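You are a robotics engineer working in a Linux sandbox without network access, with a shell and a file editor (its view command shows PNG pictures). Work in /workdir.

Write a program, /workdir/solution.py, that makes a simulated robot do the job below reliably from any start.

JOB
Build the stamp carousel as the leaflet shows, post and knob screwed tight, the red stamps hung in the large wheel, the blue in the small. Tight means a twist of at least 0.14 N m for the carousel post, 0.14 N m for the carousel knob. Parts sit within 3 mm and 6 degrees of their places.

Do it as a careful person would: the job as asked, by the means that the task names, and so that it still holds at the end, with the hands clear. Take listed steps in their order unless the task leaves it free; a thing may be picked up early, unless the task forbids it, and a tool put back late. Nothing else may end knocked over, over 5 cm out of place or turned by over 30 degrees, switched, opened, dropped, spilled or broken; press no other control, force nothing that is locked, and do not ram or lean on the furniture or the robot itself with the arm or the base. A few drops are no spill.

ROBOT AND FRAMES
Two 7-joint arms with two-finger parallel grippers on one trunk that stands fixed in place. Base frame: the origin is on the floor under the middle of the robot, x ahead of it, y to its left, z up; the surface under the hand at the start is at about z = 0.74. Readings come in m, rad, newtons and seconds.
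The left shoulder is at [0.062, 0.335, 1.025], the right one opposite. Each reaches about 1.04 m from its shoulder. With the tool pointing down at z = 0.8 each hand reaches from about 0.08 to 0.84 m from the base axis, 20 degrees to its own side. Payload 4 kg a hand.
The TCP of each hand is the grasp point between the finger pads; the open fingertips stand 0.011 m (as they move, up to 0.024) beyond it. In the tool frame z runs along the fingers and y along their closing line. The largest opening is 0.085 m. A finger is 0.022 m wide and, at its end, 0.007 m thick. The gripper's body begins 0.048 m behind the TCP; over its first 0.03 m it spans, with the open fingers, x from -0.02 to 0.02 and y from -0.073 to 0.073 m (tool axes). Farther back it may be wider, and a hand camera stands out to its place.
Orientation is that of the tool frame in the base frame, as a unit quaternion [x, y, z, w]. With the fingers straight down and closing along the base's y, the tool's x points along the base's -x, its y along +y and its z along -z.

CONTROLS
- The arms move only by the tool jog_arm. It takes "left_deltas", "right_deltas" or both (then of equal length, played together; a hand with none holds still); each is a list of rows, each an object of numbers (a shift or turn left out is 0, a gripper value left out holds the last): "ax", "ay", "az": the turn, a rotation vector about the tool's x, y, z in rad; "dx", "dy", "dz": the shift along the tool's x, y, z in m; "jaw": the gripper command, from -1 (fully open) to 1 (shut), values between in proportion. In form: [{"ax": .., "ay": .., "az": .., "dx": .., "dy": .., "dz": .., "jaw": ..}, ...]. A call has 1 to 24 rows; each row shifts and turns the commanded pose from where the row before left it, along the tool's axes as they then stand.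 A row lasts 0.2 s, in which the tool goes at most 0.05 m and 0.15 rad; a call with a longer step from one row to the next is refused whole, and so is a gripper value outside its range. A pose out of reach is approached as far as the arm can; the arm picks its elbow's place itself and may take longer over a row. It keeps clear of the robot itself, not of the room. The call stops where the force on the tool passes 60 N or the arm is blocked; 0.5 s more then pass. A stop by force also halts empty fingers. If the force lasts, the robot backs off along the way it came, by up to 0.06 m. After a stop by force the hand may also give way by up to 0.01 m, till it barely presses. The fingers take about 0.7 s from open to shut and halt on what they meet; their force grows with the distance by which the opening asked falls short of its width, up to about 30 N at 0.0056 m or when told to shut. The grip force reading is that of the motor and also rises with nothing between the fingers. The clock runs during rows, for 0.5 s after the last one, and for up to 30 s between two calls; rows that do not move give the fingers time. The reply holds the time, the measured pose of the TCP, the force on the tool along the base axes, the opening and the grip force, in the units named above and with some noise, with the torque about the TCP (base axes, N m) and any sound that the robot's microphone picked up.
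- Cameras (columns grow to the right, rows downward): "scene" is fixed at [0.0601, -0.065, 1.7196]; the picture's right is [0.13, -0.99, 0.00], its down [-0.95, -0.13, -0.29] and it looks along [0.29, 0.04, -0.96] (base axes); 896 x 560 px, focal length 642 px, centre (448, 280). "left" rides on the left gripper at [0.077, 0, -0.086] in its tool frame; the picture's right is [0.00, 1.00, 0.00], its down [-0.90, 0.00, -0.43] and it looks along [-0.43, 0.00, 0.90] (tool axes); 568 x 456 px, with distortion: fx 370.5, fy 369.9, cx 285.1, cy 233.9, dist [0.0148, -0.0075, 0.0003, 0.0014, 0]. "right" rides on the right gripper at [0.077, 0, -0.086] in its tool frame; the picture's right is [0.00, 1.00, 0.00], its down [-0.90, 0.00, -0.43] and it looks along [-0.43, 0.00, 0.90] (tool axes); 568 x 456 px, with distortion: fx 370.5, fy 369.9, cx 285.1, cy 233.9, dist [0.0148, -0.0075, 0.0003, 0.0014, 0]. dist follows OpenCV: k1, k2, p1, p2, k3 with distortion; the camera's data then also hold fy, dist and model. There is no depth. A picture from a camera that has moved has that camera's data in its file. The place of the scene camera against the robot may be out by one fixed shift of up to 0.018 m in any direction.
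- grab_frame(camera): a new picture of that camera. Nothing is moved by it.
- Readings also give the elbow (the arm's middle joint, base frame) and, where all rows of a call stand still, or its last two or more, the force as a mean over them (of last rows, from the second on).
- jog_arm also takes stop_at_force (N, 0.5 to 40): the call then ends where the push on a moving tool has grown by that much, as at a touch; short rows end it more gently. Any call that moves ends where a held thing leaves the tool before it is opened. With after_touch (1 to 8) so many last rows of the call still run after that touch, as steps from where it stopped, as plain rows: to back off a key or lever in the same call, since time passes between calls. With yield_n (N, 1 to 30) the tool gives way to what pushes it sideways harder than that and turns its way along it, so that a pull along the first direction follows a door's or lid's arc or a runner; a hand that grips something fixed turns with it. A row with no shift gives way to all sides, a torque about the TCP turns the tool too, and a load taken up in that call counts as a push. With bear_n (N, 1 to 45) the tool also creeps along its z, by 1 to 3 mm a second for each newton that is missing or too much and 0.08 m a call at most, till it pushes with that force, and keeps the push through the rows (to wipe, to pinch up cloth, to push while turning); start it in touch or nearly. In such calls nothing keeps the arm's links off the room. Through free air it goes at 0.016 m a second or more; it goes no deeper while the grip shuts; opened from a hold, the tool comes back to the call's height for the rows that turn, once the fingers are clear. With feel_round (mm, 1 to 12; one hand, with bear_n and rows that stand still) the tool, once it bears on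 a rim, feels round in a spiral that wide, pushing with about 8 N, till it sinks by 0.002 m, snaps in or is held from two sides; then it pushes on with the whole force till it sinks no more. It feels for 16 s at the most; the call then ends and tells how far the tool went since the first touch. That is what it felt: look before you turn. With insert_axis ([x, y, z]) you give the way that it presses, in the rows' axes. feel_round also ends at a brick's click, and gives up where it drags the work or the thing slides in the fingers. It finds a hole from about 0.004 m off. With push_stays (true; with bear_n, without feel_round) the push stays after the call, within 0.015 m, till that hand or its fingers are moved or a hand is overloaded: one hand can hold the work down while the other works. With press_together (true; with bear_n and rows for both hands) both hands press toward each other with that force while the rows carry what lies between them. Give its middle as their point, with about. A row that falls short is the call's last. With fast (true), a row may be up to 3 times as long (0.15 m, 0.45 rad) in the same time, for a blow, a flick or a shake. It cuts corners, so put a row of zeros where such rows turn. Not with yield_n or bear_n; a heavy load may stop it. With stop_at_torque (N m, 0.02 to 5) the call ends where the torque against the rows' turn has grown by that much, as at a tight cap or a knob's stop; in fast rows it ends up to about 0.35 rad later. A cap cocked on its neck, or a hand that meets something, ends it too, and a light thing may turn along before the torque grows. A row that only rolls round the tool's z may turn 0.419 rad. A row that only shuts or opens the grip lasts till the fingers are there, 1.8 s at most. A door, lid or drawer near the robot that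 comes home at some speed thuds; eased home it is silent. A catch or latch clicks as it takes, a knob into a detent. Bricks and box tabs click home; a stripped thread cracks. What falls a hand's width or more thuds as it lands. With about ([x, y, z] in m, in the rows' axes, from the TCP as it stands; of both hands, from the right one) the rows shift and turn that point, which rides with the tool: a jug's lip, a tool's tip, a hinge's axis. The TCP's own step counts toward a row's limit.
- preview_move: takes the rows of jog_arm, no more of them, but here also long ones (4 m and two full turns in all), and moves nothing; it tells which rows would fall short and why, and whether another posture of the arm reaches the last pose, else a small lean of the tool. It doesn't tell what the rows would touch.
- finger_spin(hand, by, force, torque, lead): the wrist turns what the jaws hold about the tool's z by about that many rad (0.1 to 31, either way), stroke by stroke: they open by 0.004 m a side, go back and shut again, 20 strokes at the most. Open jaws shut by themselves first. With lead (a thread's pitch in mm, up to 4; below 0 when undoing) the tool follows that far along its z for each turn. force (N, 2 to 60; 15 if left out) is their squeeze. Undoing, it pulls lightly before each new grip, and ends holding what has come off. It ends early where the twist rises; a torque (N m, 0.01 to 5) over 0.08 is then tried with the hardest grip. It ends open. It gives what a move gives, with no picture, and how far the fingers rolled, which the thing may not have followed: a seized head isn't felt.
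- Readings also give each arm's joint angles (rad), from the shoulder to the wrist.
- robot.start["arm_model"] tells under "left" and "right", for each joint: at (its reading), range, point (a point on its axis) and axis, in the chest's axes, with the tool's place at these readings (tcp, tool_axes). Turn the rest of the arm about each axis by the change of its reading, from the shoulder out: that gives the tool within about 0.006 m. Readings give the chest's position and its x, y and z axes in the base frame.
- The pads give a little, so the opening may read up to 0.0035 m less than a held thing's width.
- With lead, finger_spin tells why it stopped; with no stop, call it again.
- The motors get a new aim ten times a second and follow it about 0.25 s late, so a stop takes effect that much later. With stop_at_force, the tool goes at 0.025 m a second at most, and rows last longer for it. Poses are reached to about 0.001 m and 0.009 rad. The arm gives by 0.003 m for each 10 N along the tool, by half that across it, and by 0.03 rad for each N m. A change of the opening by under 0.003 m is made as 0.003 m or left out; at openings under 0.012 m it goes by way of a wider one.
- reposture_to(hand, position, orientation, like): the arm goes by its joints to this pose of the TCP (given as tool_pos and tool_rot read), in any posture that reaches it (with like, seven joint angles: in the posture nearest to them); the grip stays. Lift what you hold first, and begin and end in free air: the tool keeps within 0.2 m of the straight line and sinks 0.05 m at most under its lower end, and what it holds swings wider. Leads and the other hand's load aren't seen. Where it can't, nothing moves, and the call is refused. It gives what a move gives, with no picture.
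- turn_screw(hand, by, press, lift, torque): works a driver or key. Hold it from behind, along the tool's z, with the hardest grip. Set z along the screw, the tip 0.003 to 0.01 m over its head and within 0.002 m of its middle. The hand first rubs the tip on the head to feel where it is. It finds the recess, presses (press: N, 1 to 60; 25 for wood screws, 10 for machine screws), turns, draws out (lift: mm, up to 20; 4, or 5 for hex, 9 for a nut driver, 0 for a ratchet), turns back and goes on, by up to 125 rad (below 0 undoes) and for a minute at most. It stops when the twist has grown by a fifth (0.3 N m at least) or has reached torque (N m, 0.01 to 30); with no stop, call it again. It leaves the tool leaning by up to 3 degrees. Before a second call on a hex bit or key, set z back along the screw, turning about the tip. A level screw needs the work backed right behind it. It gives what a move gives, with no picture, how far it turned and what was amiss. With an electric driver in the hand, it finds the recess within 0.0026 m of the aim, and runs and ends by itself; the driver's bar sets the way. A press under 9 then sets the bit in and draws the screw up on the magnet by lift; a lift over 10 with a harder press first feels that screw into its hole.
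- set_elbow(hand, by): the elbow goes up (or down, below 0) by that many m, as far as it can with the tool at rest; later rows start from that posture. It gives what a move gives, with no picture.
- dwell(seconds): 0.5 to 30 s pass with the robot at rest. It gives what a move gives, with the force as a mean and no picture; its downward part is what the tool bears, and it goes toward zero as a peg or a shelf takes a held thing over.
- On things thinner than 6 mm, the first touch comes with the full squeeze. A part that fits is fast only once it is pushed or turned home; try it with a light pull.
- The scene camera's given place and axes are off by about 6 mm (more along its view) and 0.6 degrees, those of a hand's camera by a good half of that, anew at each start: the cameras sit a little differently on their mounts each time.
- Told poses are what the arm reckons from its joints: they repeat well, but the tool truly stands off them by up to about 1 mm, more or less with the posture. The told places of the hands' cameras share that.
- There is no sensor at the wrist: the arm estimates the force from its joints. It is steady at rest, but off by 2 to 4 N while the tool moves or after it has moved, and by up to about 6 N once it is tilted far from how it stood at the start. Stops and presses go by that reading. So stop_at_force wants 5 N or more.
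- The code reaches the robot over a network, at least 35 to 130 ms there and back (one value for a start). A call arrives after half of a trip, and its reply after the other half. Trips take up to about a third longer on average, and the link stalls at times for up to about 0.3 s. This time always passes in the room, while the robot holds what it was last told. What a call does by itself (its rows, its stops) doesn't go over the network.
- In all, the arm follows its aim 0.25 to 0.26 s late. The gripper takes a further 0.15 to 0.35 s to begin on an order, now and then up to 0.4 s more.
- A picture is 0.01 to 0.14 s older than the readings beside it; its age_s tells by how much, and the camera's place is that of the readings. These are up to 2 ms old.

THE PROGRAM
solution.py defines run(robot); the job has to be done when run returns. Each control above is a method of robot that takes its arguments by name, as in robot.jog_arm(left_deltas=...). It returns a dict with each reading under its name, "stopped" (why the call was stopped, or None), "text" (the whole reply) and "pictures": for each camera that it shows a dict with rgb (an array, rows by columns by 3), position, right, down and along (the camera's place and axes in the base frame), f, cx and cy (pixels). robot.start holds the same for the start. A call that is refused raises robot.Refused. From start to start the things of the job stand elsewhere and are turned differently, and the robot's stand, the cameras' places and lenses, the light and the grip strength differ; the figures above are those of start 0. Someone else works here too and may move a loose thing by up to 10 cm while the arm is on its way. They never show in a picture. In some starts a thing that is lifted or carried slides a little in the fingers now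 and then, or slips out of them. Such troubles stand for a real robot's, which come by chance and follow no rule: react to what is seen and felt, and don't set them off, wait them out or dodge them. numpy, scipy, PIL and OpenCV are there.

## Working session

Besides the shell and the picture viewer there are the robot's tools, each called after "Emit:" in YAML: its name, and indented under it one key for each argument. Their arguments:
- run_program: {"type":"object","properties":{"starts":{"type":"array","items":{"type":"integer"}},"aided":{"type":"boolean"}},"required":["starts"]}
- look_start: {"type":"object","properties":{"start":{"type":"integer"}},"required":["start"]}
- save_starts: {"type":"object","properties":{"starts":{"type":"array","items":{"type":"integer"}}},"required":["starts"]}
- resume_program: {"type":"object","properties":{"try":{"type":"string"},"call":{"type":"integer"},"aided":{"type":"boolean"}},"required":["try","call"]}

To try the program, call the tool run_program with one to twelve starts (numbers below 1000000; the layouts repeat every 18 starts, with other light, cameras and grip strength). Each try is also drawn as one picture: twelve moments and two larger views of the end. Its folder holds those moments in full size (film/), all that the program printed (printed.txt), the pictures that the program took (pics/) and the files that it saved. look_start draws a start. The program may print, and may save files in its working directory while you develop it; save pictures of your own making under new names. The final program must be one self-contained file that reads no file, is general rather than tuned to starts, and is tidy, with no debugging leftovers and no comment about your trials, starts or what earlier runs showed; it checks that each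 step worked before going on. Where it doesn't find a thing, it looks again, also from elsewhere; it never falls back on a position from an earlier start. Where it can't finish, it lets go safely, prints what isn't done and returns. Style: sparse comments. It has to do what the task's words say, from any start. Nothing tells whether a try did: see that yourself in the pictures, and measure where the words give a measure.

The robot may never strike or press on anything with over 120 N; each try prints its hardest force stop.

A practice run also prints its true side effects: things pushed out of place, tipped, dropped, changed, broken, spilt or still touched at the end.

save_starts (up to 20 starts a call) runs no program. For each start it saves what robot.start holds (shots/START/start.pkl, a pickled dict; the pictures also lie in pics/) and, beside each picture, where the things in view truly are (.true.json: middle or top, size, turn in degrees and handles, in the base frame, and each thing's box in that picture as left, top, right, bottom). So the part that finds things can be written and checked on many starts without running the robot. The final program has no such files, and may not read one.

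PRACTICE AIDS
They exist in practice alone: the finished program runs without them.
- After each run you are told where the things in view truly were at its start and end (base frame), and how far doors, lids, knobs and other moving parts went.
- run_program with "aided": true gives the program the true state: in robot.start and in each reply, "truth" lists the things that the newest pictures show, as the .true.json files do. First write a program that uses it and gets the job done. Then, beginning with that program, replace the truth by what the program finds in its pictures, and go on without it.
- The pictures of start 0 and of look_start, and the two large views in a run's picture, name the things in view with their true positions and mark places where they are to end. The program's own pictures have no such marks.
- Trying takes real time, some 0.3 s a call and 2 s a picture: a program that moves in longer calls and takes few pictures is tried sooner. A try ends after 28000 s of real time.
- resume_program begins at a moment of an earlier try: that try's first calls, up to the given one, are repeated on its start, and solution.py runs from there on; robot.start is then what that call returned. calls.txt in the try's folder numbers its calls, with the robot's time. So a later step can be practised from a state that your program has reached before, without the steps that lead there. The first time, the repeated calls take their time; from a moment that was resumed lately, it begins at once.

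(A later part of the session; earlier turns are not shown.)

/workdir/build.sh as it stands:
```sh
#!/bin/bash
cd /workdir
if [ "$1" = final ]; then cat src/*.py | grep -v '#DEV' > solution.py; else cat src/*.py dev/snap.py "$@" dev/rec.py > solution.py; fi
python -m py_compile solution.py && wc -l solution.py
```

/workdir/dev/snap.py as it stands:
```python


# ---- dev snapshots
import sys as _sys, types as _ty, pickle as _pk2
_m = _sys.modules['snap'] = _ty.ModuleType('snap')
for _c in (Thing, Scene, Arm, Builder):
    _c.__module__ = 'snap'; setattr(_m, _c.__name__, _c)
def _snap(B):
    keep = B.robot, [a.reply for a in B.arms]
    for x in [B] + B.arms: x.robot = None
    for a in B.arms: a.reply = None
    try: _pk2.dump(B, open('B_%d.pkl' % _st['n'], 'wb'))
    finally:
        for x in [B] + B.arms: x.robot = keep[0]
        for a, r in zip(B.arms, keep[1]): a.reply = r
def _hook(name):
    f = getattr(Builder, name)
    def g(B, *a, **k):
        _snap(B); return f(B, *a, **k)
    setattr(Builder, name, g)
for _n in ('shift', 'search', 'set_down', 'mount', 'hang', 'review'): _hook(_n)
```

```bash
cd /workdir && cat src/6_build.py; cat dev/inject.py
```

```text
# ---------------------------------------------------------------- the carousel

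# The leaflet's steps: a part with the heights over the mat (mm) of its seat and of the spindle's tip, or stamps with their wheel.
STEPS = [('washer', 80, 120), ('large', 85, 120), ('red', 'large'), ('post', 108, 120),
         ('washer', 184, 222), ('small', 189, 222), ('blue', 'small'), ('knob', 211, 222)]
STAMPS = {'large': 'red', 'small': 'blue'}
HANG = 0.039  # of a stamp's underside below its wheel's
TURNS = {'post': 4, 'knob': 6}  # from the first touch of the threads to the seat
SNUG, TIGHT = 0.2, (0.3, 0.24, 0.18)  # N m, with room for the error of the arm's estimate; less only where the fingers slip


class Builder(Hands):
    def __init__(self, robot):
        super().__init__(robot)
        self.stack, self.hung, self.step, self.troubled = [], {}, STEPS[0], False

    def slot(self, wheel, k):
        """Its direction, and the place of the stamp that hangs in it."""
        _, pitch, slots = WHEELS[wheel.kind]
        angle = wheel.yaw + 2 * np.pi * k / slots
        return angle, wheel.o + pitch * MM * heading(angle) - HANG * UP

    def track(self, thing, views, shifts=(np.zeros(2),), least=0.4):
        """Measures the carousel by one of its parts; tells whether that part was seen."""
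        seen = refit(thing, views, self.scene.without(thing), shifts)
        log('   track', thing.kind, (seen.o - thing.o)[:2] * 1000, round(np.degrees(seen.yaw), 1), round(seen.support, 2), round(seen.shown, 2)) #DEV
        if seen.support < least or seen.shown < (0.12 if thing.kind in WHEELS else 0.3):
            return False
        thing.R = seen.R
        for part in [self.scene.base] + self.stack:
            part.o = np.r_[seen.o[:2], part.o[2]]
        for (wheel, k), stamp in self.hung.items():
            stamp.o = self.slot(wheel, k)[1]
        return True

    def find_spindle(self, views):
        return any(self.track(t, views) for t in self.stack[::-1] + [self.scene.base] if t.kind != 'washer')

    def examine(self, views, least):
        """Also follows the carousel, checks its slots, and finds a part that was left on the spindle."""
        scene, wheels = self.scene, [t for t in self.stack if t.kind in WHEELS]
        for thing in wheels or [scene.base]:
            near = nearest_views(views, thing.mark, 4)
            if not self.track(thing, near):
                spots = sorted((s for view in near for s in round_spots(view, thing.kind, thing.o[2])), key=lambda s: -s[0])
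                self.track(thing, near, [p - thing.o for _, p in spots[:3]], 0.55)
        for wheel, k in ((wheel, k) for wheel in wheels for k in range(WHEELS[wheel.kind][2])):
            stamp = self.hung.get((wheel, k)) or Thing(STAMPS[wheel.kind], self.slot(wheel, k)[1])
            seen = refit(stamp, nearest_views(views, stamp.mark, 4), scene.without(stamp))
            log('   slot', wheel.kind, k, (wheel, k) in self.hung, (seen.o - stamp.o)[:2] * 1000, round(seen.support, 2), round(seen.shown, 2)) #DEV
            if stamp in scene.things and seen.shown > 0.5 and seen.support < 0.25:
                scene.forget(self.hung.pop((wheel, k)))
            elif stamp not in scene.things and seen.support > least and scene.missing(stamp.kind):
                stamp.loose, self.hung[wheel, k] = False, stamp
                scene.things.append(stamp)
        super().examine(views, least)
        kind, *heights = self.step
        if len(heights) == 2 and scene.missing(kind):
            fits = [fit(Thing(kind, scene.base.at(z * MM)), nearest_views(views, scene.base.at(z * MM), 4), scene.without(),
                        slack(xy=0.001, z=0.002), (3, 1.5)) for z in range(heights[0], heights[1] + 2, 4)]
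            if kind in WHEELS:
                fits = [refit(t, nearest_views(views, t.o, 4), scene.without(), [np.zeros(2)]) for t in fits]
            best = max(fits, key=lambda t: t.support)
            log('   on the spindle?', kind, best.o, best.support) #DEV
            scene.things += [best] * bool(best.support > least)

    def on_spindle(self, thing):
        return apart(thing.o, self.scene.base.o) < 0.005 and thing.tilt < 0.25

    def clear_ground(self):
        """Moves one part that stands too near the spindle; tells whether there was one."""
        near = [t for t in self.scene.loose() if t.kind != 'large' and not self.on_spindle(t)
                and np.hypot(*(t.points - self.scene.base.o)[:, :2].T).min() < KEEP_CLEAR]
        if near:
            self.move_aside(near[0])
        return bool(near)

    def stand_up(self):
        """Sees to one tipped part, while there is most room for that; tells whether none was left that can be got at."""
        return not any(self.shift(t) for t in self.scene.loose() if t.tilt > 0.25 and t in self.scene.things)

    def available(self, kind):
        if not self.scene.loose(kind):
            self.search()
        if not self.scene.loose(kind):
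            raise Unfinished('a %s cannot be found' % NAMES[kind])
        return self.scene.loose(kind)

    def handiness(self, arm, thing):
        """Lower is better; over 1 the arm cannot take the part where it is."""
        stretch = arm.stretch(np.r_[thing.mark + 0.02 * UP, 0, 0])
        return 2.0 if stretch > 0.98 else 0.6 * stretch + 0.3 * (arm is not self.arm)

    def mount(self, kind, seat, tip):
        """Makes one attempt to put a part on the spindle; tells whether it is on."""
        scene = self.scene
        seat, tip = scene.base.o[2] + seat * MM, scene.base.o[2] + tip * MM
        above = np.r_[scene.base.o[:2], tip + 0.06, 0, 0]
        arm, thing = min(itertools.product(self.arms, self.available(kind)), key=lambda o: self.handiness(*o)
                         + 3 * (o[0].stretch(above) > 0.98) + (o[1].tilt > 0.25) - 2 * self.on_spindle(o[1]))
        yaw = bearing(scene.base.o - arm.shoulder) + arm.sign * (2.6 if kind in TURNS else 1.6)
        if kind in WHEELS and not self.on_spindle(thing) and self.travel(arm, above + [0, 0, 0, yaw, 0]):
            if not self.find_spindle([arm.look()]):  # now, as the wheel will hide it
                raise Mishap('the carousel is not where it was')
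        if not self.fetch(arm, thing, yaw):
            return False
        if not self.on_spindle(thing):
            self.lift(arm)
            self.line_up(arm, seat, tip, yaw)
        self.thread(arm, seat + TURNS.get(kind, 0) * PITCH * MM, tip)
        if kind in TURNS:
            self.screw(arm)
        thing.o, thing.R = np.r_[scene.base.o[:2], seat], spin(thing.yaw)
        self.release(arm)
        seen = refit(thing, [arm.look()], scene.without(thing), [np.zeros(2)])
        log('   mounted', (seen.o - thing.o) * 1000, round(seen.support, 2), round(seen.shown, 2)) #DEV
        if seen.support < 0.3:
            scene.forget(thing)
            raise Mishap('the %s is not on its seat' % NAMES[kind])
        thing.R, thing.loose = seen.R, False
        self.stack.append(thing)
        return True

    def line_up(self, arm, seat, tip, easy):
        """Brings the held part just over the spindle's tip, at about the easy yaw."""
        thing, base = arm.held, self.scene.base

        def over(z, yaw):
            return pose_at(np.r_[base.o[:2], z], arm.hold.o, yaw, lean(arm.hold))
        yaws = yaws_like(easy, 0.5)
        if thing.kind in WHEELS:  # two slots lie along the mat, as the leaflet shows them
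            yaws = yaws_like(arm.pose[3] + self.scene.mat.yaw + np.pi / 2 - thing.yaw, 2 * np.pi / WHEELS[thing.kind][2])
        for yaw in sorted(yaws, key=lambda a: abs(a - easy))[:5]:
            if self.travel(arm, over(tip + 0.02, yaw), then=[over(seat, yaw)]):
                break
        else:
            raise Mishap('the %s hand does not reach the spindle' % arm.side)
        view = arm.look()
        self.check_hold(arm, view)
        if abs(lean(arm.hold)) > (0.05 if thing.kind in TURNS else 0.15):
            raise Mishap('the %s sits askew in the fingers' % NAMES[thing.kind])
        if thing.kind not in WHEELS and not self.find_spindle([view]):
            raise Mishap('the carousel is not where it was')
        arm.settle(over(tip + 0.004, yaw))
        log('mount', thing.kind, arm.side, arm.pose, 'off', (thing.o - base.o)[:2] * 1000) #DEV

    def thread(self, arm, rest, tip):
        """Lowers the held part over the spindle till it rests at that height, feeling round where it catches."""
        thing = arm.held
        leeway = 0.003 if thing.kind in TURNS else 0.012  # a loose fit slides down the rest by itself

        def lower(z, stride):
            return thing.o[2] < z or arm.creep(raised(arm.pose, z - thing.o[2]), stride=stride)
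        for _ in range(3):
            lower(max(rest, tip - 0.016), 0.001) and lower(rest + 0.003, 0.003) and lower(rest - 0.0015, 0.001)
            if thing.o[2] > rest + leeway and thing.kind in TURNS:
                self.check_hold(arm, arm.look())
            log('   lowered', (thing.o[2] - rest) * 1000, arm.reply[arm.side + '_force']) #DEV
            if thing.o[2] > rest + leeway:
                arm.feel(3 if thing.o[2] > tip - 0.004 else 2)
            if thing.o[2] < rest + 0.003 or (thing.o[2] < rest + leeway and not lower(rest, 0.002)):
                return
        raise Mishap('the %s does not go down the spindle' % NAMES[thing.kind])

    def screw(self, arm):
        """Screws the part down, and checks by the turns it took that the twist comes from its seat."""
        thing, turns = arm.held, 0.0
        needed = TURNS[thing.kind]
        while turns < needed + 3:
            rolled, snug = arm.twist(4 * np.pi, SNUG)
            turns += max(rolled / (2 * np.pi), 0.25)
            if snug and turns < needed / 2:
                arm.twist(-2 * np.pi * (turns + 2), 1.0)
                break
            if (snug or turns > needed + 1) and any(arm.twist(0.5, torque, force=60)[1] for torque in TIGHT):
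                return
        if arm.opening > (GRIPS[thing.kind][1] + 3) * MM:
            self.release(arm)
            self.scene.forget(thing)
        raise Mishap('the thread of the %s did not take' % NAMES[thing.kind])

    def hanging_poses(self, arm, wheel, k, hold):
        """The ways into a slot, best first: a cost, and the poses beside the rim, in the slot and at rest."""
        angle, place = self.slot(wheel, k)
        beside = place + (wheel.radius + hold.radius + 0.01 - apart(place, wheel.o)) * heading(angle)
        ways = []
        for swing, cost in ((0, 0), (0.45, 0.5), (-0.45, 0.5), (np.pi, 1.5), (np.pi - 0.45, 2), (np.pi + 0.45, 2)):
            for yaw in yaws_like(angle + swing, 2 * np.pi):
                way = [pose_at(point + up * UP, hold.o, yaw, lean(hold)) for point, up in ((beside, 0.013), (place, 0.013), (place, 0.0005))]
                strain = max(map(arm.strain, way))
                if strain < 1:
                    ways.append((cost + 2 * strain ** 4 + self.tries(way[0]), way))
        return sorted(ways, key=lambda w: w[0])

    def in_the_way(self, poses, hold):
        things = self.scene.things
        return [t for t in self.scene.loose() if min(self.scene.gaps(poses, 0.032, hold, [o for o in things if o is not t])) < 0.005]

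    def hang(self, kind, wheel):
        """Makes one attempt to hang a stamp; tells whether the wheel was full."""
        scene, wheel = self.scene, next(t for t in self.stack if t.kind == wheel)
        empty = [k for k in range(WHEELS[wheel.kind][2]) if (wheel, k) not in self.hung]
        if not empty:
            return True
        usual, stamps, choices = Thing(kind, [0, 0, TIP + GRIPS[kind][0] * MM], frame(np.zeros(5))), self.available(kind), []

        def far(arm, point):
            return np.linalg.norm(point - self.other(arm).shoulder) - np.linalg.norm(point - arm.shoulder)
        for arm, k in itertools.product(self.arms, empty):
            for cost, way in self.hanging_poses(arm, wheel, k, usual):
                obstacles = self.in_the_way(way, usual)
                for stamp in stamps:
                    others = [t for t in obstacles if t is not stamp]
                    trouble = 3 * (self.handiness(arm, stamp) > 1) + (stamp.tilt > 0.25) + 2 * len(others) + 0.5 * cost
                    # Each hand begins with the stamps and slots that the other one reaches worst.
                    order = 0.3 * (arm is not self.arm) - far(arm, stamp.o) - far(arm, way[1][:3])
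                    choices.append((trouble + order, arm, k, way[0][3], stamp, others))
        if not choices:
            raise Unfinished('a slot of the %s is out of reach' % NAMES[wheel.kind])
        _, arm, k, yaw, stamp, others = min(choices, key=lambda c: c[0])
        if others:
            self.move_aside(others[0])
        if others or not self.fetch(arm, stamp, yaw):
            return False
        self.lift(arm)
        for k, way in ((j, way) for j in sorted(empty, key=lambda j: j != k) for _, way in self.hanging_poses(arm, wheel, j, arm.hold)):
            if min(scene.gaps(way, 0.032, arm.hold, [stamp, wheel])) > 0.002 and self.travel(arm, way[0], then=way[1:]):
                self.tried.append(way[0])
                self.insert(arm, wheel, k)
                return False
        raise Mishap('no free slot can be reached')

    def insert(self, arm, wheel, k):
        """Slides the held stamp into the slot beside it and lets it down."""
        stamp, view = arm.held, arm.look()
        self.check_hold(arm, view)
        if abs(lean(arm.hold)) > 0.12:
            raise Mishap('the stamp sits askew in the fingers')
        yaw = arm.pose[3]
        in_view = np.cos(yaw - self.slot(wheel, k)[0]) > 0  # else the fingers hide the wheel
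        if in_view and not self.track(wheel, [view]):
            raise Mishap('the carousel is not where it was')
        ways = [way for _, way in self.hanging_poses(arm, wheel, k, arm.hold)]
        beside, inside, _ = min(ways or [[arm.pose] * 3], key=lambda way: abs(way[0][3] - yaw))
        if not arm.creep(beside, inside) or apart(stamp.o, self.slot(wheel, k)[1]) > 0.005:
            arm.move(beside, stride=0.01)
            raise Mishap('the stamp did not go into the slot')
        for attempt in range(3):
            arm.creep(pose_at(self.slot(wheel, k)[1], arm.hold.o, inside[3], lean(arm.hold)), stride=0.003)
            log('hang', stamp.kind, k, arm.side, arm.pose, 'off', (stamp.o - self.slot(wheel, k)[1]) * 1000, arm.reply[arm.side + '_force']) #DEV
            self.release(arm)
            stamp.o, stamp.R, stamp.loose, self.hung[wheel, k] = self.slot(wheel, k)[1], np.eye(3), False, stamp
            views = [arm.look()]
            self.track(wheel, views)
            seen = refit(stamp, views, self.scene.without(stamp), AROUND)
            log('   hung', (seen.o - stamp.o) * 1000, round(seen.support, 2), round(seen.shown, 2)) #DEV
            if seen.support < 0.35:
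                self.scene.forget(self.hung.pop((wheel, k)))
                raise Mishap('the stamp did not stay in its slot')
            if apart(seen.o, stamp.o) < 0.0025 or attempt == 2:
                return
            stamp.o = seen.o
            del self.hung[wheel, k]
            tips, width = MM * np.array(GRIPS[stamp.kind])
            self.close_on(arm, stamp, pose_at(stamp.at(tips + 0.002), [0, 0, TIP], inside[3], 0), width)

    def persist(self, attempt, patience):
        """Repeats the attempt, recovering from so many mishaps, till it says that it is done; tells whether it did."""
        for _ in range(60):
            try:
                if self.troubled:
                    self.recover()
                    self.search()
                    self.troubled = False
                if attempt():
                    return True
            except Mishap as mishap:
                print('Trouble: %s.' % mishap)
                self.troubled, patience = True, patience - 1
                if patience < 0:
                    break
        return False

    def do(self, step):
        self.step = step
        self.persist(self.stand_up, 2)
        if not self.persist(lambda: not self.clear_ground() and (self.hang if len(step) == 2 else self.mount)(*step), 12):
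            raise Unfinished('the %s could not be put in place' % NAMES[step[0]])

    def review(self):
        """Looks the carousel over and hangs again any stamp that has come out."""
        self.examine(self.views_over(self.arm, SURVEY[3:]), 0.56)
        for step in STEPS:
            if len(step) == 2:
                self.do(step)


def run(robot):
    builder = Builder(robot)
    to_do = [(NAMES[step[0]] + 's' * (len(step) == 2), functools.partial(builder.do, step)) for step in STEPS]
    to_do = [('finding the parts', builder.survey)] + to_do + [('the last check', builder.review)]
    try:
        while to_do:
            to_do[0][1]()
            del to_do[0]
        print('The carousel is built.')
    except (Unfinished, Mishap, robot.Refused) as reason:
        print('Stopped: %s. Not done: %s.' % (reason, ', '.join(name for name, _ in to_do)))
    builder.leave()


# ---- dev: lets go of parts on purpose
_rng = None; _drops = {}; _send = Arm.send; _travel = Hands.travel; _plan = {}
def _tr(B, arm, goal, then=(), opening=None):
    global _rng
    if _rng is None: _rng = np.random.default_rng(int(B.scene.base.o[0] * 1e7) + int(B.scene.base.o[1] * 1e7 + 1e7))
    _plan.clear()
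    if arm.held and _drops.get(arm.held.kind, 0) < INJECT[arm.held.kind][0] and _rng.random() < INJECT[arm.held.kind][1]:
        _plan['share'] = _rng.random()
    try: return _travel(B, arm, goal, then, opening)
    finally: _plan.clear()
_move = Arm.move
def _mv(arm, *path, stride=0.045, opening=None, **o):
    if arm.held and 'share' in _plan:
        poses = [pose for a, b in zip((arm.pose, *path), path) for pose in (*between(a, [b], stride, 0.135), b)]
        k = int(_plan.pop('share') * len(poses)); first = max(0, k - 12)
        _drops[arm.held.kind] = _drops.get(arm.held.kind, 0) + 1
        for i in range(0, first, 24): arm.jog(poses[i:min(first, i + 24)])
        part = poses[first:k + 3]; rows = arm.rows(part); rows[k - first]['jaw'] = jaw(arm.opening + 0.008)
        print('INJECT', arm.held.kind, poses[k])
        arm.send(rows + [{}] * 2); arm.send([{'jaw': 1}]); arm.read(arm.robot.dwell(seconds=2), resync=True)
        if arm.dropped: raise Mishap('the %s slipped out of the fingers' % NAMES[arm.held.kind])
        return _move(arm, path[-1], stride=stride)
    return _move(arm, *path, stride=stride, opening=opening, **o)
Arm.move = _mv; Hands.travel = _tr
INJECT = {'washer': (2, 0.5), 'large': (1, 0.6), 'small': (1, 0.6), 'red': (2, 0.3), 'blue': (2, 0.5), 'post': (1, 0.8), 'knob': (1, 0.8)}
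```

```bash
cd /workdir && ./build.sh && nproc && free -g && df -h /workdir | tail -1
```

```text
1540 solution.py
2
               total        used        free      shared  buff/cache   available
Mem:               3           0           3           0           0           3
Swap:              0           0           0
/dev/vda        252G  3.1G   79G   4% /
```

Emit:
run_program:
  starts: [25,1,12,17,3,4,6,8]
  aided: true

```text
start 25: the program ran to its end; ended at 1750 s after 762 calls; force stops 0; side effects: none; picture: runs/014_start25/film.png
truly, at the start (base frame, m): brass washer middle [0.488, -0.035, 0.759], turned -90.0 degrees; large wheel middle [0.521, 0.32, 0.76], turned -90.0 degrees; red knob stamp middle [0.405, 0.352, 0.78], turned -116.0 degrees; red knob stamp middle [0.377, 0.265, 0.78], turned -17.0 degrees; red knob stamp middle [0.505, 0.027, 0.78], turned -90.0 degrees; red knob stamp middle [0.341, 0.443, 0.771], turned -134.0 degrees; red knob stamp middle [0.35, 0.133, 0.78], turned 12.0 degrees; red knob stamp middle [0.316, 0.223, 0.78], turned 160.0 degrees; brass washer middle [0.428, -0.035, 0.759], turned -90.0 degrees; small wheel middle [0.533, -0.125, 0.76], turned -90.0 degrees; blue knob stamp middle [0.368, 0.053, 0.78], turned 135.0 degrees; blue knob stamp middle [0.312, 0.055, 0.78], turned 93.0 degrees; blue knob stamp middle [0.335, -0.04, 0.78], turned 128.0 degrees; blue knob stamp middle [0.403, -0.155, 0.78], turned -90.0 degrees; carousel post middle [0.563, -0.03, 0.806], turned 90.0 degrees; carousel knob middle [0.305, -0.177, 0.765], turned -12.0 degrees
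truly, at the end (base frame, m): large wheel middle [0.473, 0.11, 0.845], turned -91.0 degrees; red knob stamp middle [0.473, 0.17, 0.826], turned -126.0 degrees; red knob stamp middle [0.525, 0.138, 0.826], turned -48.0 degrees; red knob stamp middle [0.42, 0.081, 0.826], turned 79.0 degrees; red knob stamp middle [0.422, 0.14, 0.826], turned -65.0 degrees; red knob stamp middle [0.471, 0.049, 0.826], turned -139.0 degrees; red knob stamp middle [0.524, 0.079, 0.826], turned -85.0 degrees; small wheel middle [0.473, 0.11, 0.948], turned -88.0 degrees; blue knob stamp middle [0.436, 0.109, 0.929], turned 28.0 degrees; blue knob stamp middle [0.472, 0.147, 0.929], turned 97.0 degrees; blue knob stamp middle [0.475, 0.073, 0.929], turned -142.0 degrees; blue knob stamp middle [0.51, 0.111, 0.929], turned -92.0 degrees; carousel post middle [0.473, 0.11, 0.914], turned 76.0 degrees; carousel knob middle [0.473, 0.11, 0.977], turned 66.0 degrees; folded yellow t-shirt middle [0.463, -0.335, 0.771], turned -89.0 degrees; folded yellow t-shirt middle [0.473, -0.33, 0.75], turned -91.0 degrees
107 Trouble: no free slot can be reached.
210 Trouble: no free slot can be reached.
278 Trouble: no free slot can be reached.
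313 Trouble: no free slot can be reached.
348 Trouble: no free slot can be reached.
383 Trouble: no free slot can be reached.
418 Trouble: no free slot can be reached.
453 Trouble: no free slot can be reached.
488 Trouble: no free slot can be reached.
523 Trouble: no free slot can be reached.
668 Trouble: the blue stamp slipped out of the fingers.
761 The carousel is built.
real 3090 cpu 486

start 1: the program ran to its end; ended at 1457 s after 803 calls; force stops 0; side effects: none; picture: runs/014_start1/film.png
truly, at the start (base frame, m): brass washer middle [0.538, -0.185, 0.759], turned -90.0 degrees; large wheel middle [0.563, 0.197, 0.76], turned -2.0 degrees; red knob stamp middle [0.384, 0.289, 0.771], turned -95.0 degrees; red knob stamp middle [0.357, 0.024, 0.78], turned -161.0 degrees; red knob stamp middle [0.65, 0.04, 0.78], turned -165.0 degrees; red knob stamp middle [0.383, 0.213, 0.78], turned 80.0 degrees; red knob stamp middle [0.448, 0.165, 0.78], turned -90.0 degrees; red knob stamp middle [0.432, 0.082, 0.78], turned 120.0 degrees; brass washer middle [0.478, -0.185, 0.759], turned -90.0 degrees; small wheel middle [0.583, -0.275, 0.76], turned -90.0 degrees; blue knob stamp middle [0.62, -0.112, 0.78], turned -125.0 degrees; blue knob stamp middle [0.39, -0.104, 0.78], turned 63.0 degrees; blue knob stamp middle [0.503, -0.253, 0.78], turned -3.0 degrees; blue knob stamp middle [0.318, -0.175, 0.751], turned 91.0 degrees; carousel post middle [0.613, -0.18, 0.806], turned 90.0 degrees; carousel knob middle [0.458, -0.274, 0.765], turned 20.0 degrees
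truly, at the end (base frame, m): large wheel middle [0.523, -0.039, 0.845], turned -28.0 degrees; red knob stamp middle [0.526, -0.099, 0.826], turned -45.0 degrees; red knob stamp middle [0.522, 0.021, 0.826], turned 46.0 degrees; red knob stamp middle [0.576, -0.068, 0.826], turned 62.0 degrees; red knob stamp middle [0.473, -0.071, 0.826], turned 22.0 degrees; red knob stamp middle [0.47, -0.012, 0.826], turned 94.0 degrees; small wheel middle [0.523, -0.04, 0.948], turned -89.0 degrees; blue knob stamp middle [0.57, -0.053, 0.851], turned 106.0 degrees; blue knob stamp middle [0.523, -0.002, 0.929], turned -11.0 degrees; blue knob stamp middle [0.524, -0.077, 0.929], turned -12.0 degrees; blue knob stamp middle [0.486, -0.04, 0.929], turned 176.0 degrees; carousel post middle [0.523, -0.04, 0.914], turned 95.0 degrees; carousel knob middle [0.458, -0.274, 0.765], turned 20.0 degrees; folded yellow t-shirt middle [0.513, -0.484, 0.771], turned -89.0 degrees; folded yellow t-shirt middle [0.523, -0.48, 0.75], turned -91.0 degrees
119 Trouble: no free slot can be reached.
212 Trouble: no free slot can be reached.
427 Trouble: the stamp did not stay in its slot.
484 Trouble: the blue stamp is not where it was.
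638 Trouble: the blue stamp is not where it was.
802 Stopped: a blue stamp cannot be found. Not done: blue stamps, knob, the last check.
real 2598 cpu 471

start 12: the program ran to its end; ended at 1119 s after 501 calls; force stops 0; side effects: none; picture: runs/014_start12/film.png
truly, at the start (base frame, m): brass washer middle [0.488, -0.185, 0.759], turned -90.0 degrees; large wheel middle [0.494, 0.154, 0.76], turned 170.0 degrees; red knob stamp middle [0.331, 0.307, 0.752], turned 176.0 degrees; red knob stamp middle [0.328, 0.179, 0.78], turned -6.0 degrees; red knob stamp middle [0.308, -0.034, 0.78], turned 106.0 degrees; red knob stamp middle [0.421, 0.295, 0.771], turned -30.0 degrees; red knob stamp middle [0.311, 0.085, 0.78], turned 63.0 degrees; red knob stamp middle [0.572, -0.024, 0.78], turned -127.0 degrees; brass washer middle [0.428, -0.185, 0.759], turned -90.0 degrees; small wheel middle [0.533, -0.275, 0.76], turned -90.0 degrees; blue knob stamp middle [0.58, -0.088, 0.78], turned 171.0 degrees; blue knob stamp middle [0.29, -0.253, 0.771], turned -129.0 degrees; blue knob stamp middle [0.317, 0.019, 0.78], turned 165.0 degrees; blue knob stamp middle [0.363, -0.204, 0.78], turned -54.0 degrees; carousel post middle [0.563, -0.18, 0.806], turned 90.0 degrees; carousel knob middle [0.311, -0.129, 0.765], turned 123.0 degrees
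truly, at the end (base frame, m): large wheel middle [0.473, -0.039, 0.845], turned 153.0 degrees; red knob stamp middle [0.42, -0.013, 0.826], turned -68.0 degrees; red knob stamp middle [0.424, -0.072, 0.826], turned 42.0 degrees; red knob stamp middle [0.526, -0.066, 0.826], turned -101.0 degrees; red knob stamp middle [0.471, 0.02, 0.826], turned -26.0 degrees; red knob stamp middle [0.477, -0.099, 0.826], turned -95.0 degrees; red knob stamp middle [0.523, -0.007, 0.826], turned -170.0 degrees; small wheel middle [0.473, -0.04, 0.948], turned -90.0 degrees; blue knob stamp middle [0.436, -0.039, 0.929], turned 170.0 degrees; blue knob stamp middle [0.473, -0.077, 0.929], turned -146.0 degrees; blue knob stamp middle [0.473, -0.002, 0.929], turned 165.0 degrees; blue knob stamp middle [0.511, -0.04, 0.929], turned -78.0 degrees; carousel post middle [0.473, -0.04, 0.914], turned 82.0 degrees; carousel knob middle [0.473, -0.04, 0.977], turned 141.0 degrees; folded yellow t-shirt middle [0.463, -0.485, 0.771], turned -89.0 degrees; folded yellow t-shirt middle [0.473, -0.48, 0.75], turned -91.0 degrees
116 Trouble: the large wheel slipped out of the fingers.
364 Trouble: the carousel is not where it was.
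421 Trouble: the blue stamp slipped out of the fingers.
500 The carousel is built.
real 1892 cpu 94

start 17: the program ran to its end; ended at 696 s after 377 calls; force stops 0; side effects: none; picture: runs/014_start17/film.png
truly, at the start (base frame, m): brass washer middle [0.588, -0.135, 0.759], turned -90.0 degrees; large wheel middle [0.621, 0.22, 0.76], turned -90.0 degrees; red knob stamp middle [0.582, 0.351, 0.771], turned 72.0 degrees; red knob stamp middle [0.667, 0.1, 0.78], turned -72.0 degrees; red knob stamp middle [0.426, 0.177, 0.78], turned 139.0 degrees; red knob stamp middle [0.47, 0.345, 0.771], turned -112.0 degrees; red knob stamp middle [0.676, 0.027, 0.78], turned 52.0 degrees; red knob stamp middle [0.427, -0.034, 0.78], turned 36.0 degrees; brass washer middle [0.528, -0.135, 0.759], turned -90.0 degrees; small wheel middle [0.633, -0.225, 0.76], turned -90.0 degrees; blue knob stamp middle [0.524, -0.267, 0.78], turned -33.0 degrees; blue knob stamp middle [0.451, -0.141, 0.78], turned -28.0 degrees; blue knob stamp middle [0.428, -0.094, 0.78], turned 126.0 degrees; blue knob stamp middle [0.482, -0.046, 0.78], turned 176.0 degrees; carousel post middle [0.663, -0.13, 0.806], turned 90.0 degrees; carousel knob middle [0.389, 0.085, 0.756], turned -160.0 degrees
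truly, at the end (base frame, m): large wheel middle [0.573, 0.01, 0.845], turned -86.0 degrees; red knob stamp middle [0.52, 0.037, 0.826], turned 76.0 degrees; red knob stamp middle [0.623, 0.043, 0.826], turned -85.0 degrees; red knob stamp middle [0.523, -0.023, 0.826], turned -113.0 degrees; red knob stamp middle [0.57, 0.07, 0.826], turned -154.0 degrees; red knob stamp middle [0.577, -0.05, 0.826], turned 83.0 degrees; red knob stamp middle [0.626, -0.015, 0.826], turned 123.0 degrees; small wheel middle [0.573, 0.01, 0.948], turned -91.0 degrees; blue knob stamp middle [0.535, 0.011, 0.929], turned -52.0 degrees; blue knob stamp middle [0.451, -0.141, 0.78], turned -28.0 degrees; blue knob stamp middle [0.574, 0.049, 0.929], turned 123.0 degrees; blue knob stamp middle [0.571, -0.027, 0.929], turned -97.0 degrees; carousel post middle [0.573, 0.01, 0.914], turned 80.0 degrees; carousel knob middle [0.389, 0.085, 0.756], turned -160.0 degrees; folded yellow t-shirt middle [0.563, -0.435, 0.771], turned -89.0 degrees
126 Trouble: the red stamp slipped out of the fingers.
292 Trouble: the small wheel slipped out of the fingers.
376 Stopped: a slot of the small wheel is out of reach. Not done: blue stamps, knob, the last check.
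real 1097 cpu 60

start 3: the program ran to its end; ended at 933 s after 391 calls; force stops 0; side effects: none; picture: runs/014_start3/film.png
truly, at the start (base frame, m): brass washer middle [0.538, -0.085, 0.759], turned -90.0 degrees; large wheel middle [0.571, 0.27, 0.76], turned -90.0 degrees; red knob stamp middle [0.468, 0.299, 0.78], turned 97.0 degrees; red knob stamp middle [0.379, 0.229, 0.78], turned 145.0 degrees; red knob stamp middle [0.428, -0.013, 0.78], turned -155.0 degrees; red knob stamp middle [0.475, 0.393, 0.771], turned -170.0 degrees; red knob stamp middle [0.532, -0.031, 0.78], turned -127.0 degrees; red knob stamp middle [0.63, -0.013, 0.78], turned -158.0 degrees; brass washer middle [0.478, -0.085, 0.759], turned -90.0 degrees; small wheel middle [0.501, -0.195, 0.76], turned 4.0 degrees; blue knob stamp middle [0.395, 0.112, 0.78], turned -171.0 degrees; blue knob stamp middle [0.394, -0.077, 0.78], turned -46.0 degrees; blue knob stamp middle [0.358, -0.009, 0.78], turned 177.0 degrees; blue knob stamp middle [0.338, -0.23, 0.771], turned 39.0 degrees; carousel post middle [0.613, -0.08, 0.806], turned 90.0 degrees; carousel knob middle [0.636, 0.055, 0.765], turned -36.0 degrees
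truly, at the end (base frame, m): large wheel middle [0.524, 0.06, 0.845], turned -88.0 degrees; red knob stamp middle [0.471, 0.088, 0.826], turned 113.0 degrees; red knob stamp middle [0.574, 0.091, 0.826], turned 73.0 degrees; red knob stamp middle [0.473, 0.027, 0.826], turned -139.0 degrees; red knob stamp middle [0.521, 0.119, 0.826], turned 166.0 degrees; red knob stamp middle [0.526, 0.0, 0.826], turned -64.0 degrees; red knob stamp middle [0.577, 0.032, 0.826], turned -111.0 degrees; small wheel middle [0.523, 0.06, 0.948], turned 2.0 degrees; blue knob stamp middle [0.522, 0.098, 0.929], turned 174.0 degrees; blue knob stamp middle [0.56, 0.062, 0.929], turned -135.0 degrees; blue knob stamp middle [0.485, 0.06, 0.929], turned -121.0 degrees; blue knob stamp middle [0.523, 0.023, 0.929], turned 41.0 degrees; carousel post middle [0.523, 0.06, 0.914], turned 87.0 degrees; carousel knob middle [0.523, 0.06, 0.977], turned 39.0 degrees; folded yellow t-shirt middle [0.513, -0.385, 0.771], turned -89.0 degrees; folded yellow t-shirt middle [0.523, -0.381, 0.75], turned -91.0 degrees
390 The carousel is built.
real 1502 cpu 60

start 4: the program ran to its end; ended at 1000 s after 395 calls; force stops 0; side effects: none; picture: runs/014_start4/film.png
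truly, at the start (base frame, m): brass washer middle [0.438, -0.085, 0.759], turned -90.0 degrees; large wheel middle [0.471, 0.27, 0.76], turned -90.0 degrees; red knob stamp middle [0.339, 0.4, 0.771], turned 138.0 degrees; red knob stamp middle [0.54, 0.077, 0.78], turned 55.0 degrees; red knob stamp middle [0.286, 0.046, 0.78], turned 48.0 degrees; red knob stamp middle [0.284, 0.4, 0.771], turned -12.0 degrees; red knob stamp middle [0.514, 0.154, 0.78], turned -160.0 degrees; red knob stamp middle [0.287, 0.149, 0.78], turned -47.0 degrees; brass washer middle [0.378, -0.085, 0.759], turned -90.0 degrees; small wheel middle [0.442, -0.191, 0.76], turned 5.0 degrees; blue knob stamp middle [0.299, -0.229, 0.78], turned -149.0 degrees; blue knob stamp middle [0.239, -0.135, 0.771], turned -88.0 degrees; blue knob stamp middle [0.312, -0.09, 0.78], turned 101.0 degrees; blue knob stamp middle [0.32, -0.028, 0.78], turned -91.0 degrees; carousel post middle [0.513, -0.08, 0.806], turned 90.0 degrees; carousel knob middle [0.428, -0.038, 0.765], turned -117.0 degrees
truly, at the end (base frame, m): large wheel middle [0.423, 0.061, 0.845], turned -91.0 degrees; red knob stamp middle [0.424, 0.12, 0.826], turned 167.0 degrees; red knob stamp middle [0.423, 0.0, 0.826], turned -36.0 degrees; red knob stamp middle [0.372, 0.031, 0.826], turned 167.0 degrees; red knob stamp middle [0.474, 0.03, 0.826], turned -167.0 degrees; red knob stamp middle [0.475, 0.089, 0.826], turned 50.0 degrees; red knob stamp middle [0.372, 0.091, 0.826], turned -2.0 degrees; small wheel middle [0.423, 0.06, 0.948], turned 1.0 degrees; blue knob stamp middle [0.424, 0.023, 0.929], turned -134.0 degrees; blue knob stamp middle [0.46, 0.06, 0.929], turned 4.0 degrees; blue knob stamp middle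 [0.386, 0.061, 0.929], turned 174.0 degrees; blue knob stamp middle [0.423, 0.099, 0.929], turned -89.0 degrees; carousel post middle [0.423, 0.06, 0.914], turned 173.0 degrees; carousel knob middle [0.423, 0.06, 0.977], turned -96.0 degrees; folded yellow t-shirt middle [0.413, -0.385, 0.771], turned -89.0 degrees; folded yellow t-shirt middle [0.423, -0.38, 0.75], turned -91.0 degrees
394 The carousel is built.
real 1780 cpu 130

start 6: the program ran to its end; ended at 1169 s after 481 calls; force stops 0; side effects: none; picture: runs/014_start6/film.png
truly, at the start (base frame, m): brass washer middle [0.488, -0.035, 0.759], turned -90.0 degrees; large wheel middle [0.542, 0.27, 0.76], turned -92.0 degrees; red knob stamp middle [0.315, 0.438, 0.771], turned -26.0 degrees; red knob stamp middle [0.344, 0.251, 0.78], turned -150.0 degrees; red knob stamp middle [0.558, 0.138, 0.78], turned -170.0 degrees; red knob stamp middle [0.503, 0.451, 0.771], turned 155.0 degrees; red knob stamp middle [0.398, 0.315, 0.78], turned -90.0 degrees; red knob stamp middle [0.41, 0.016, 0.78], turned -134.0 degrees; brass washer middle [0.428, -0.035, 0.759], turned -90.0 degrees; small wheel middle [0.533, -0.125, 0.76], turned -90.0 degrees; blue knob stamp middle [0.32, 0.151, 0.78], turned 32.0 degrees; blue knob stamp middle [0.381, -0.161, 0.78], turned 3.0 degrees; blue knob stamp middle [0.446, -0.127, 0.78], turned 117.0 degrees; blue knob stamp middle [0.338, -0.102, 0.78], turned -136.0 degrees; carousel post middle [0.563, -0.03, 0.806], turned 90.0 degrees; carousel knob middle [0.288, 0.095, 0.756], turned -46.0 degrees
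truly, at the end (base frame, m): large wheel middle [0.473, 0.11, 0.845], turned -91.0 degrees; red knob stamp middle [0.421, 0.081, 0.826], turned 51.0 degrees; red knob stamp middle [0.422, 0.14, 0.826], turned -31.0 degrees; red knob stamp middle [0.472, 0.05, 0.826], turned -71.0 degrees; small wheel middle [0.473, 0.11, 0.948], turned -91.0 degrees; blue knob stamp middle [0.473, 0.147, 0.929], turned 34.0 degrees; blue knob stamp middle [0.51, 0.109, 0.929], turned -69.0 degrees; blue knob stamp middle [0.473, 0.072, 0.929], turned 118.0 degrees; blue knob stamp middle [0.436, 0.109, 0.929], turned -62.0 degrees; carousel post middle [0.473, 0.11, 0.914], turned 75.0 degrees; folded yellow t-shirt middle [0.463, -0.335, 0.771], turned -89.0 degrees
123 Trouble: no free slot can be reached.
158 Trouble: no free slot can be reached.
403 Trouble: the blue stamp slipped out of the fingers.
480 The carousel is built.
real 2392 cpu 385

start 8: the program ran to its end; ended at 1055 s after 434 calls; force stops 0; side effects: none; picture: runs/014_start8/film.png
truly, at the start (base frame, m): brass washer middle [0.488, -0.235, 0.759], turned -90.0 degrees; large wheel middle [0.521, 0.12, 0.76], turned -90.0 degrees; red knob stamp middle [0.368, 0.245, 0.771], turned 20.0 degrees; red knob stamp middle [0.385, 0.097, 0.78], turned 110.0 degrees; red knob stamp middle [0.324, -0.124, 0.78], turned -129.0 degrees; red knob stamp middle [0.418, 0.189, 0.78], turned 8.0 degrees; red knob stamp middle [0.349, -0.009, 0.78], turned 4.0 degrees; red knob stamp middle [0.598, -0.006, 0.78], turned -176.0 degrees; brass washer middle [0.428, -0.235, 0.759], turned -90.0 degrees; small wheel middle [0.538, -0.346, 0.76], turned -89.0 degrees; blue knob stamp middle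 [0.317, -0.2, 0.78], turned 39.0 degrees; blue knob stamp middle [0.427, -0.371, 0.78], turned -123.0 degrees; blue knob stamp middle [0.499, -0.182, 0.78], turned 149.0 degrees; blue knob stamp middle [0.351, -0.31, 0.78], turned 15.0 degrees; carousel post middle [0.563, -0.23, 0.806], turned 90.0 degrees; carousel knob middle [0.552, -0.001, 0.765], turned 173.0 degrees
truly, at the end (base frame, m): large wheel middle [0.473, -0.09, 0.845], turned -89.0 degrees; red knob stamp middle [0.421, -0.062, 0.826], turned 116.0 degrees; red knob stamp middle [0.523, -0.059, 0.826], turned 50.0 degrees; red knob stamp middle [0.474, -0.15, 0.826], turned -114.0 degrees; red knob stamp middle [0.473, -0.031, 0.826], turned -111.0 degrees; red knob stamp middle [0.423, -0.121, 0.826], turned -10.0 degrees; red knob stamp middle [0.526, -0.118, 0.826], turned -70.0 degrees; small wheel middle [0.473, -0.09, 0.948], turned -87.0 degrees; blue knob stamp middle [0.51, -0.089, 0.929], turned -88.0 degrees; blue knob stamp middle [0.475, -0.128, 0.929], turned -121.0 degrees; blue knob stamp middle [0.471, -0.053, 0.929], turned 92.0 degrees; blue knob stamp middle [0.435, -0.093, 0.929], turned 2.0 degrees; carousel post middle [0.473, -0.09, 0.914], turned 91.0 degrees; carousel knob middle [0.473, -0.09, 0.977], turned -169.0 degrees; folded yellow t-shirt middle [0.463, -0.535, 0.771], turned -89.0 degrees; folded yellow t-shirt middle [0.473, -0.531, 0.75], turned -91.0 degrees
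111 Trouble: no free slot can be reached.
113 Trouble: the red stamp slipped out of the fingers.
130 Trouble: no free slot can be reached.
433 The carousel is built.
real 2120 cpu 301
```

```bash
cd /workdir && grep -v '   try' runs/014_start25/log.txt | cut -c1-190 | grep -v -e sight -e '  grip' -e '   slot' | sed -n 20,130p
```

```text
  40   50    post [ 0.563 -0.032  0.749] 0 0.66
  40   50    knob [ 0.304 -0.178  0.749] 0 0.87
  42   65 pick red right [ 0.504  0.026  0.819 -3.403  0.   ] room 0.0225 157
  51   74    hold [-0.003 -0.029  0.   ] 0.0 [0.8  0.8  0.8  0.8  0.08 0.82 0.82] 0.5
  53   78 set down red right [ 0.433 -0.092  0.819 -3.142 -0.001] [ 0.433 -0.091  0.75 ] 0.14185937596733866
  58   84 pick washer right [ 0.427 -0.036  0.778 -2.094  0.   ] room 0.01 12
  68   98    hold [ 0.018  0.011 -0.   ] 0.0 [0.79 0.8  0.8  0.11 0.11 0.81 0.81] 0.6
  68   98    track base [ 0.103 -0.043] 0.0 0.77 0.95
  71  102 mount washer right [ 0.472  0.11   0.894 -0.776 -0.004] off [0.145 0.114]
  74  112    lowered 0.10177406007705336 [-0.1, 0.1, 3.3]
  77  114    mounted [0.184 0.303 0.   ] 0.61 0.8
  81  124    track base [0.536 0.636] 0.0 0.78 0.95
  83  127 pick large left [0.52  0.32  0.78  1.309 0.   ] room 0.03 22
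  92  140    hold [-0.001 -0.02   0.   ] 0.0 [0.77 0.83 0.83 0.31 0.3  0.83 0.83] 0.5
  93  142 mount large left [0.473 0.111 0.905 1.309 0.   ] off [-0.24  -0.043]
  96  150    lowered -0.19999999999986695 [1.1, 1.4, 2.5]
  99  153    mounted [ 0.129 -0.258  0.   ] 0.76 0.79
 101  159 pick red left [0.341 0.444 0.81  1.309 0.   ] room 0.03 22
 107  165    no way left [0.473 0.21  0.878 1.568 0.   ]
 107  165    no way left [0.473 0.21  0.878 2.018 0.   ]
 107  165    no way left [0.473 0.21  0.878 1.118 0.   ]
 107  165    no way left [0.473 0.209 0.878 4.71  0.   ]
 107  165    no way left [0.473 0.209 0.878 4.26  0.   ]
 107  165    no way left [0.473 0.209 0.878 5.16  0.   ]
 107  165    no way left [0.559 0.16  0.878 0.521 0.   ]
 107  165    no way left [0.559 0.16  0.878 0.971 0.   ]
 107  165    no way left [0.558 0.159 0.878 3.662 0.   ]
 107  165    no way left [0.559 0.159 0.878 0.071 0.   ]
 107  165    no way left [0.558 0.159 0.878 3.212 0.   ]
 107  165    no way left [0.559 0.159 0.878 4.112 0.   ]
 107  165    no way left [0.387 0.16  0.878 2.615 0.   ]
 107  165    no way left [0.387 0.16  0.878 2.165 0.   ]
 107  165    no way left [0.387 0.16  0.878 3.065 0.   ]
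 107  165    no way left [ 0.388  0.16   0.878 -0.076  0.   ]
 107  165    no way left [0.388 0.159 0.878 5.307 0.   ]
 107  165    no way left [0.472 0.011 0.878 4.26  0.   ]
 107  165    no way left [0.473 0.011 0.878 4.71  0.   ]
 107  165    no way left [0.473 0.012 0.878 1.568 0.   ]
 107  165    no way left [0.473 0.012 0.878 2.018 0.   ]
 107  165    no way left [0.473 0.012 0.878 1.118 0.   ]
 107  165    no way left [0.473 0.011 0.878 5.16  0.   ]
 107  165    no way left [0.558 0.061 0.878 2.615 0.   ]
 107  165    no way left [ 0.559  0.06   0.878 -0.076  0.   ]
 107  165    no way left [0.558 0.061 0.878 3.065 0.   ]
 107  165    no way left [0.558 0.061 0.878 2.165 0.   ]
 107  165    no way left [0.559 0.06  0.878 5.307 0.   ]
 107  165 Trouble: no free slot can be reached.
 111  202    hold [-0.054  0.255  3.882] -0.0 [0.54 0.77 0.77 0.78 0.77 0.79 0.79] 0.51
 113  206 set down red left [0.492 0.369 0.824 2.618 0.   ] [0.492 0.369 0.749] 0.11454822978156941
 116  209 search 0 [] None
 134  229    track large [ 0.234 -0.292] 29.9 0.9 3.87
 137  240 pick red left [0.404 0.352 0.819 1.571 0.   ] room 0.03 22
 146  250    hold [-0.052  0.02   0.   ] -0.0 [0.84 0.84 0.84 0.25 0.18 0.85 0.85] 0.49
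 146  250    track large [-0.187 -0.015] 29.9 0.84 0.47
 148  255 hang red 1 left [ 0.473  0.17   0.864  1.569 -0.   ] off [-0.198  0.99  -0.099] [2.0, 0.5, -0.8]
 151  258    track large [-0.09  0.22] 29.9 0.85 0.6
 151  258    hung [-0.191  0.176  0.   ] 0.74 0.6
 153  264 pick red left [0.493 0.368 0.819 2.618 0.   ] room 0.03 22
 163  277    hold [ 0.002 -0.023  0.   ] 0.0 [0.8  0.8  0.8  0.8  0.14 0.8  0.8 ] 0.5
 163  277    track large [ 0.437 -0.344] 30.0 0.83 0.4
 165  282 hang red 2 left [0.422 0.14  0.865 2.617 0.   ] off [-0.015  0.203  0.1  ] [0.9, 2.1, -0.2]
 168  284    track large [-0.27   0.119] 29.7 0.83 0.53
 168  284    hung [ 0.768 -0.391  0.   ] 0.73 0.6
 170  291 pick red left [0.376 0.265 0.819 1.047 0.   ] room 0.03 22
 180  304    hold [0.009 0.003 0.   ] -0.0 [0.74 0.75 0.75 0.19 0.22 0.77 0.76] 0.49
 180  304    track large [-0.017  0.134] 29.6 0.75 0.39
 182  309 hang red 0 left [0.525 0.14  0.865 0.517 0.004] off [-0.097 -0.266 -0.6  ] [0.6, 1.6, 0.6]
 185  311    track large [-0.281 -0.452] 29.9 0.78 0.49
 185  311    hung [-0.433 -0.086  0.   ] 0.72 0.58
 187  316 pick red left [0.314 0.223 0.819 0.524 0.   ] room 0.03 22
 193  322    no way left [ 0.472  0.011  0.878  4.26  -0.004]
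 193  322    no way left [ 0.472  0.011  0.878  4.71  -0.004]
 193  322    no way left [ 0.473  0.01   0.878  1.569 -0.004]
 193  322    no way left [ 0.473  0.01   0.878  2.019 -0.004]
 193  322    no way left [ 0.473  0.01   0.878  1.119 -0.004]
 193  322    no way left [ 0.472  0.011  0.878  5.16  -0.004]
 197  362    hold [-0.048 -0.069  0.   ] 0.0 [0.82 0.83 0.83 0.82 0.15 0.84 0.83] 0.49
 199  366 hang red 5 left [ 0.525  0.079  0.865  2.616 -0.004] off [-0.682  0.274 -0.101] [-0.3, 0.0, 0.2]
 202  369    track large [0.255 0.51 ] 28.8 0.47 0.08
 202  369    hung [-0.152 -0.275  0.   ] 0.76 0.6
 204  373 pick red left [0.349 0.133 0.819 2.618 0.   ] room 0.025 10
 210  380    no way left [ 0.472  0.01   0.878  4.26  -0.002]
 210  380    no way left [ 0.472  0.01   0.878  4.71  -0.002]
 210  380    no way left [ 0.473  0.011  0.878  1.569 -0.002]
 210  380    no way left [ 0.473  0.011  0.878  2.019 -0.002]
 210  380    no way left [ 0.473  0.011  0.878  1.119 -0.002]
 210  380    no way left [ 0.472  0.01   0.878  5.16  -0.002]
 210  380 Trouble: no free slot can be reached.
 214  418    hold [-0.005 -0.038  0.   ] 0.0 [0.84 0.84 0.84 0.84 0.14 0.84 0.83] 0.5
 216  422 set down red left [ 0.512  0.27   0.819  2.618 -0.002] [0.512 0.269 0.749] 0.1217554527561091
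 219  425 search 0 [] None
 237  445    track large [0.033 0.365] 29.6 0.85 2.83
 239  449 pick red left [0.512 0.269 0.819 4.189 0.   ] room 0.03 22
 245  455    no way left [0.472 0.011 0.879 4.256 0.002]
 245  455    no way left [0.472 0.011 0.879 4.706 0.002]
 249  474    hold [-0.038 -0.031  0.   ] -0.0 [0.83 0.85 0.85 0.85 0.15 0.85 0.85] 0.49
 251  479 hang red 4 left [0.473 0.05  0.866 1.564 0.002] off [-0.337  0.018  0.395] [1.0, 0.0, -0.2]
 254  482    track large [-0.174  0.302] 29.1 0.47 0.06
 254  482    hung [-0.454 -0.617  0.   ] 0.79 0.58
 256  490 pick blue left [0.367 0.052 0.819 1.047 0.   ] room 0.01 88
 265  499    hold [ 0.041 -0.052  0.   ] 0.0 [0.81 0.82 0.82 0.81 0.14 0.82 0.82] 0.49
 267  503 set down blue left [ 0.372  0.009  0.818  1.571 -0.006] [0.372 0.01  0.749] 0.0944663826223051
 272  509 pick red left [ 0.433 -0.091  0.819  1.571  0.   ] room 0.03 22
 278  515    no way left [ 0.386  0.06   0.879  3.659 -0.003]
 278  515    no way left [ 0.386  0.061  0.879  3.209 -0.003]
 278  515    no way left [ 0.386  0.06   0.879  4.109 -0.003]
 278  515    no way left [ 0.388  0.062  0.879  0.517 -0.003]
 278  515    no way left [ 0.387  0.062  0.879  0.967 -0.003]
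 278  515    no way left [ 0.388  0.061  0.879  0.067 -0.003]
 278  515 Trouble: no free slot can be reached.
 282  545    hold [-0.131  0.082  0.   ] 0.0 [0.86 0.86 0.86 0.2  0.2  0.85 0.85] 0.49
```

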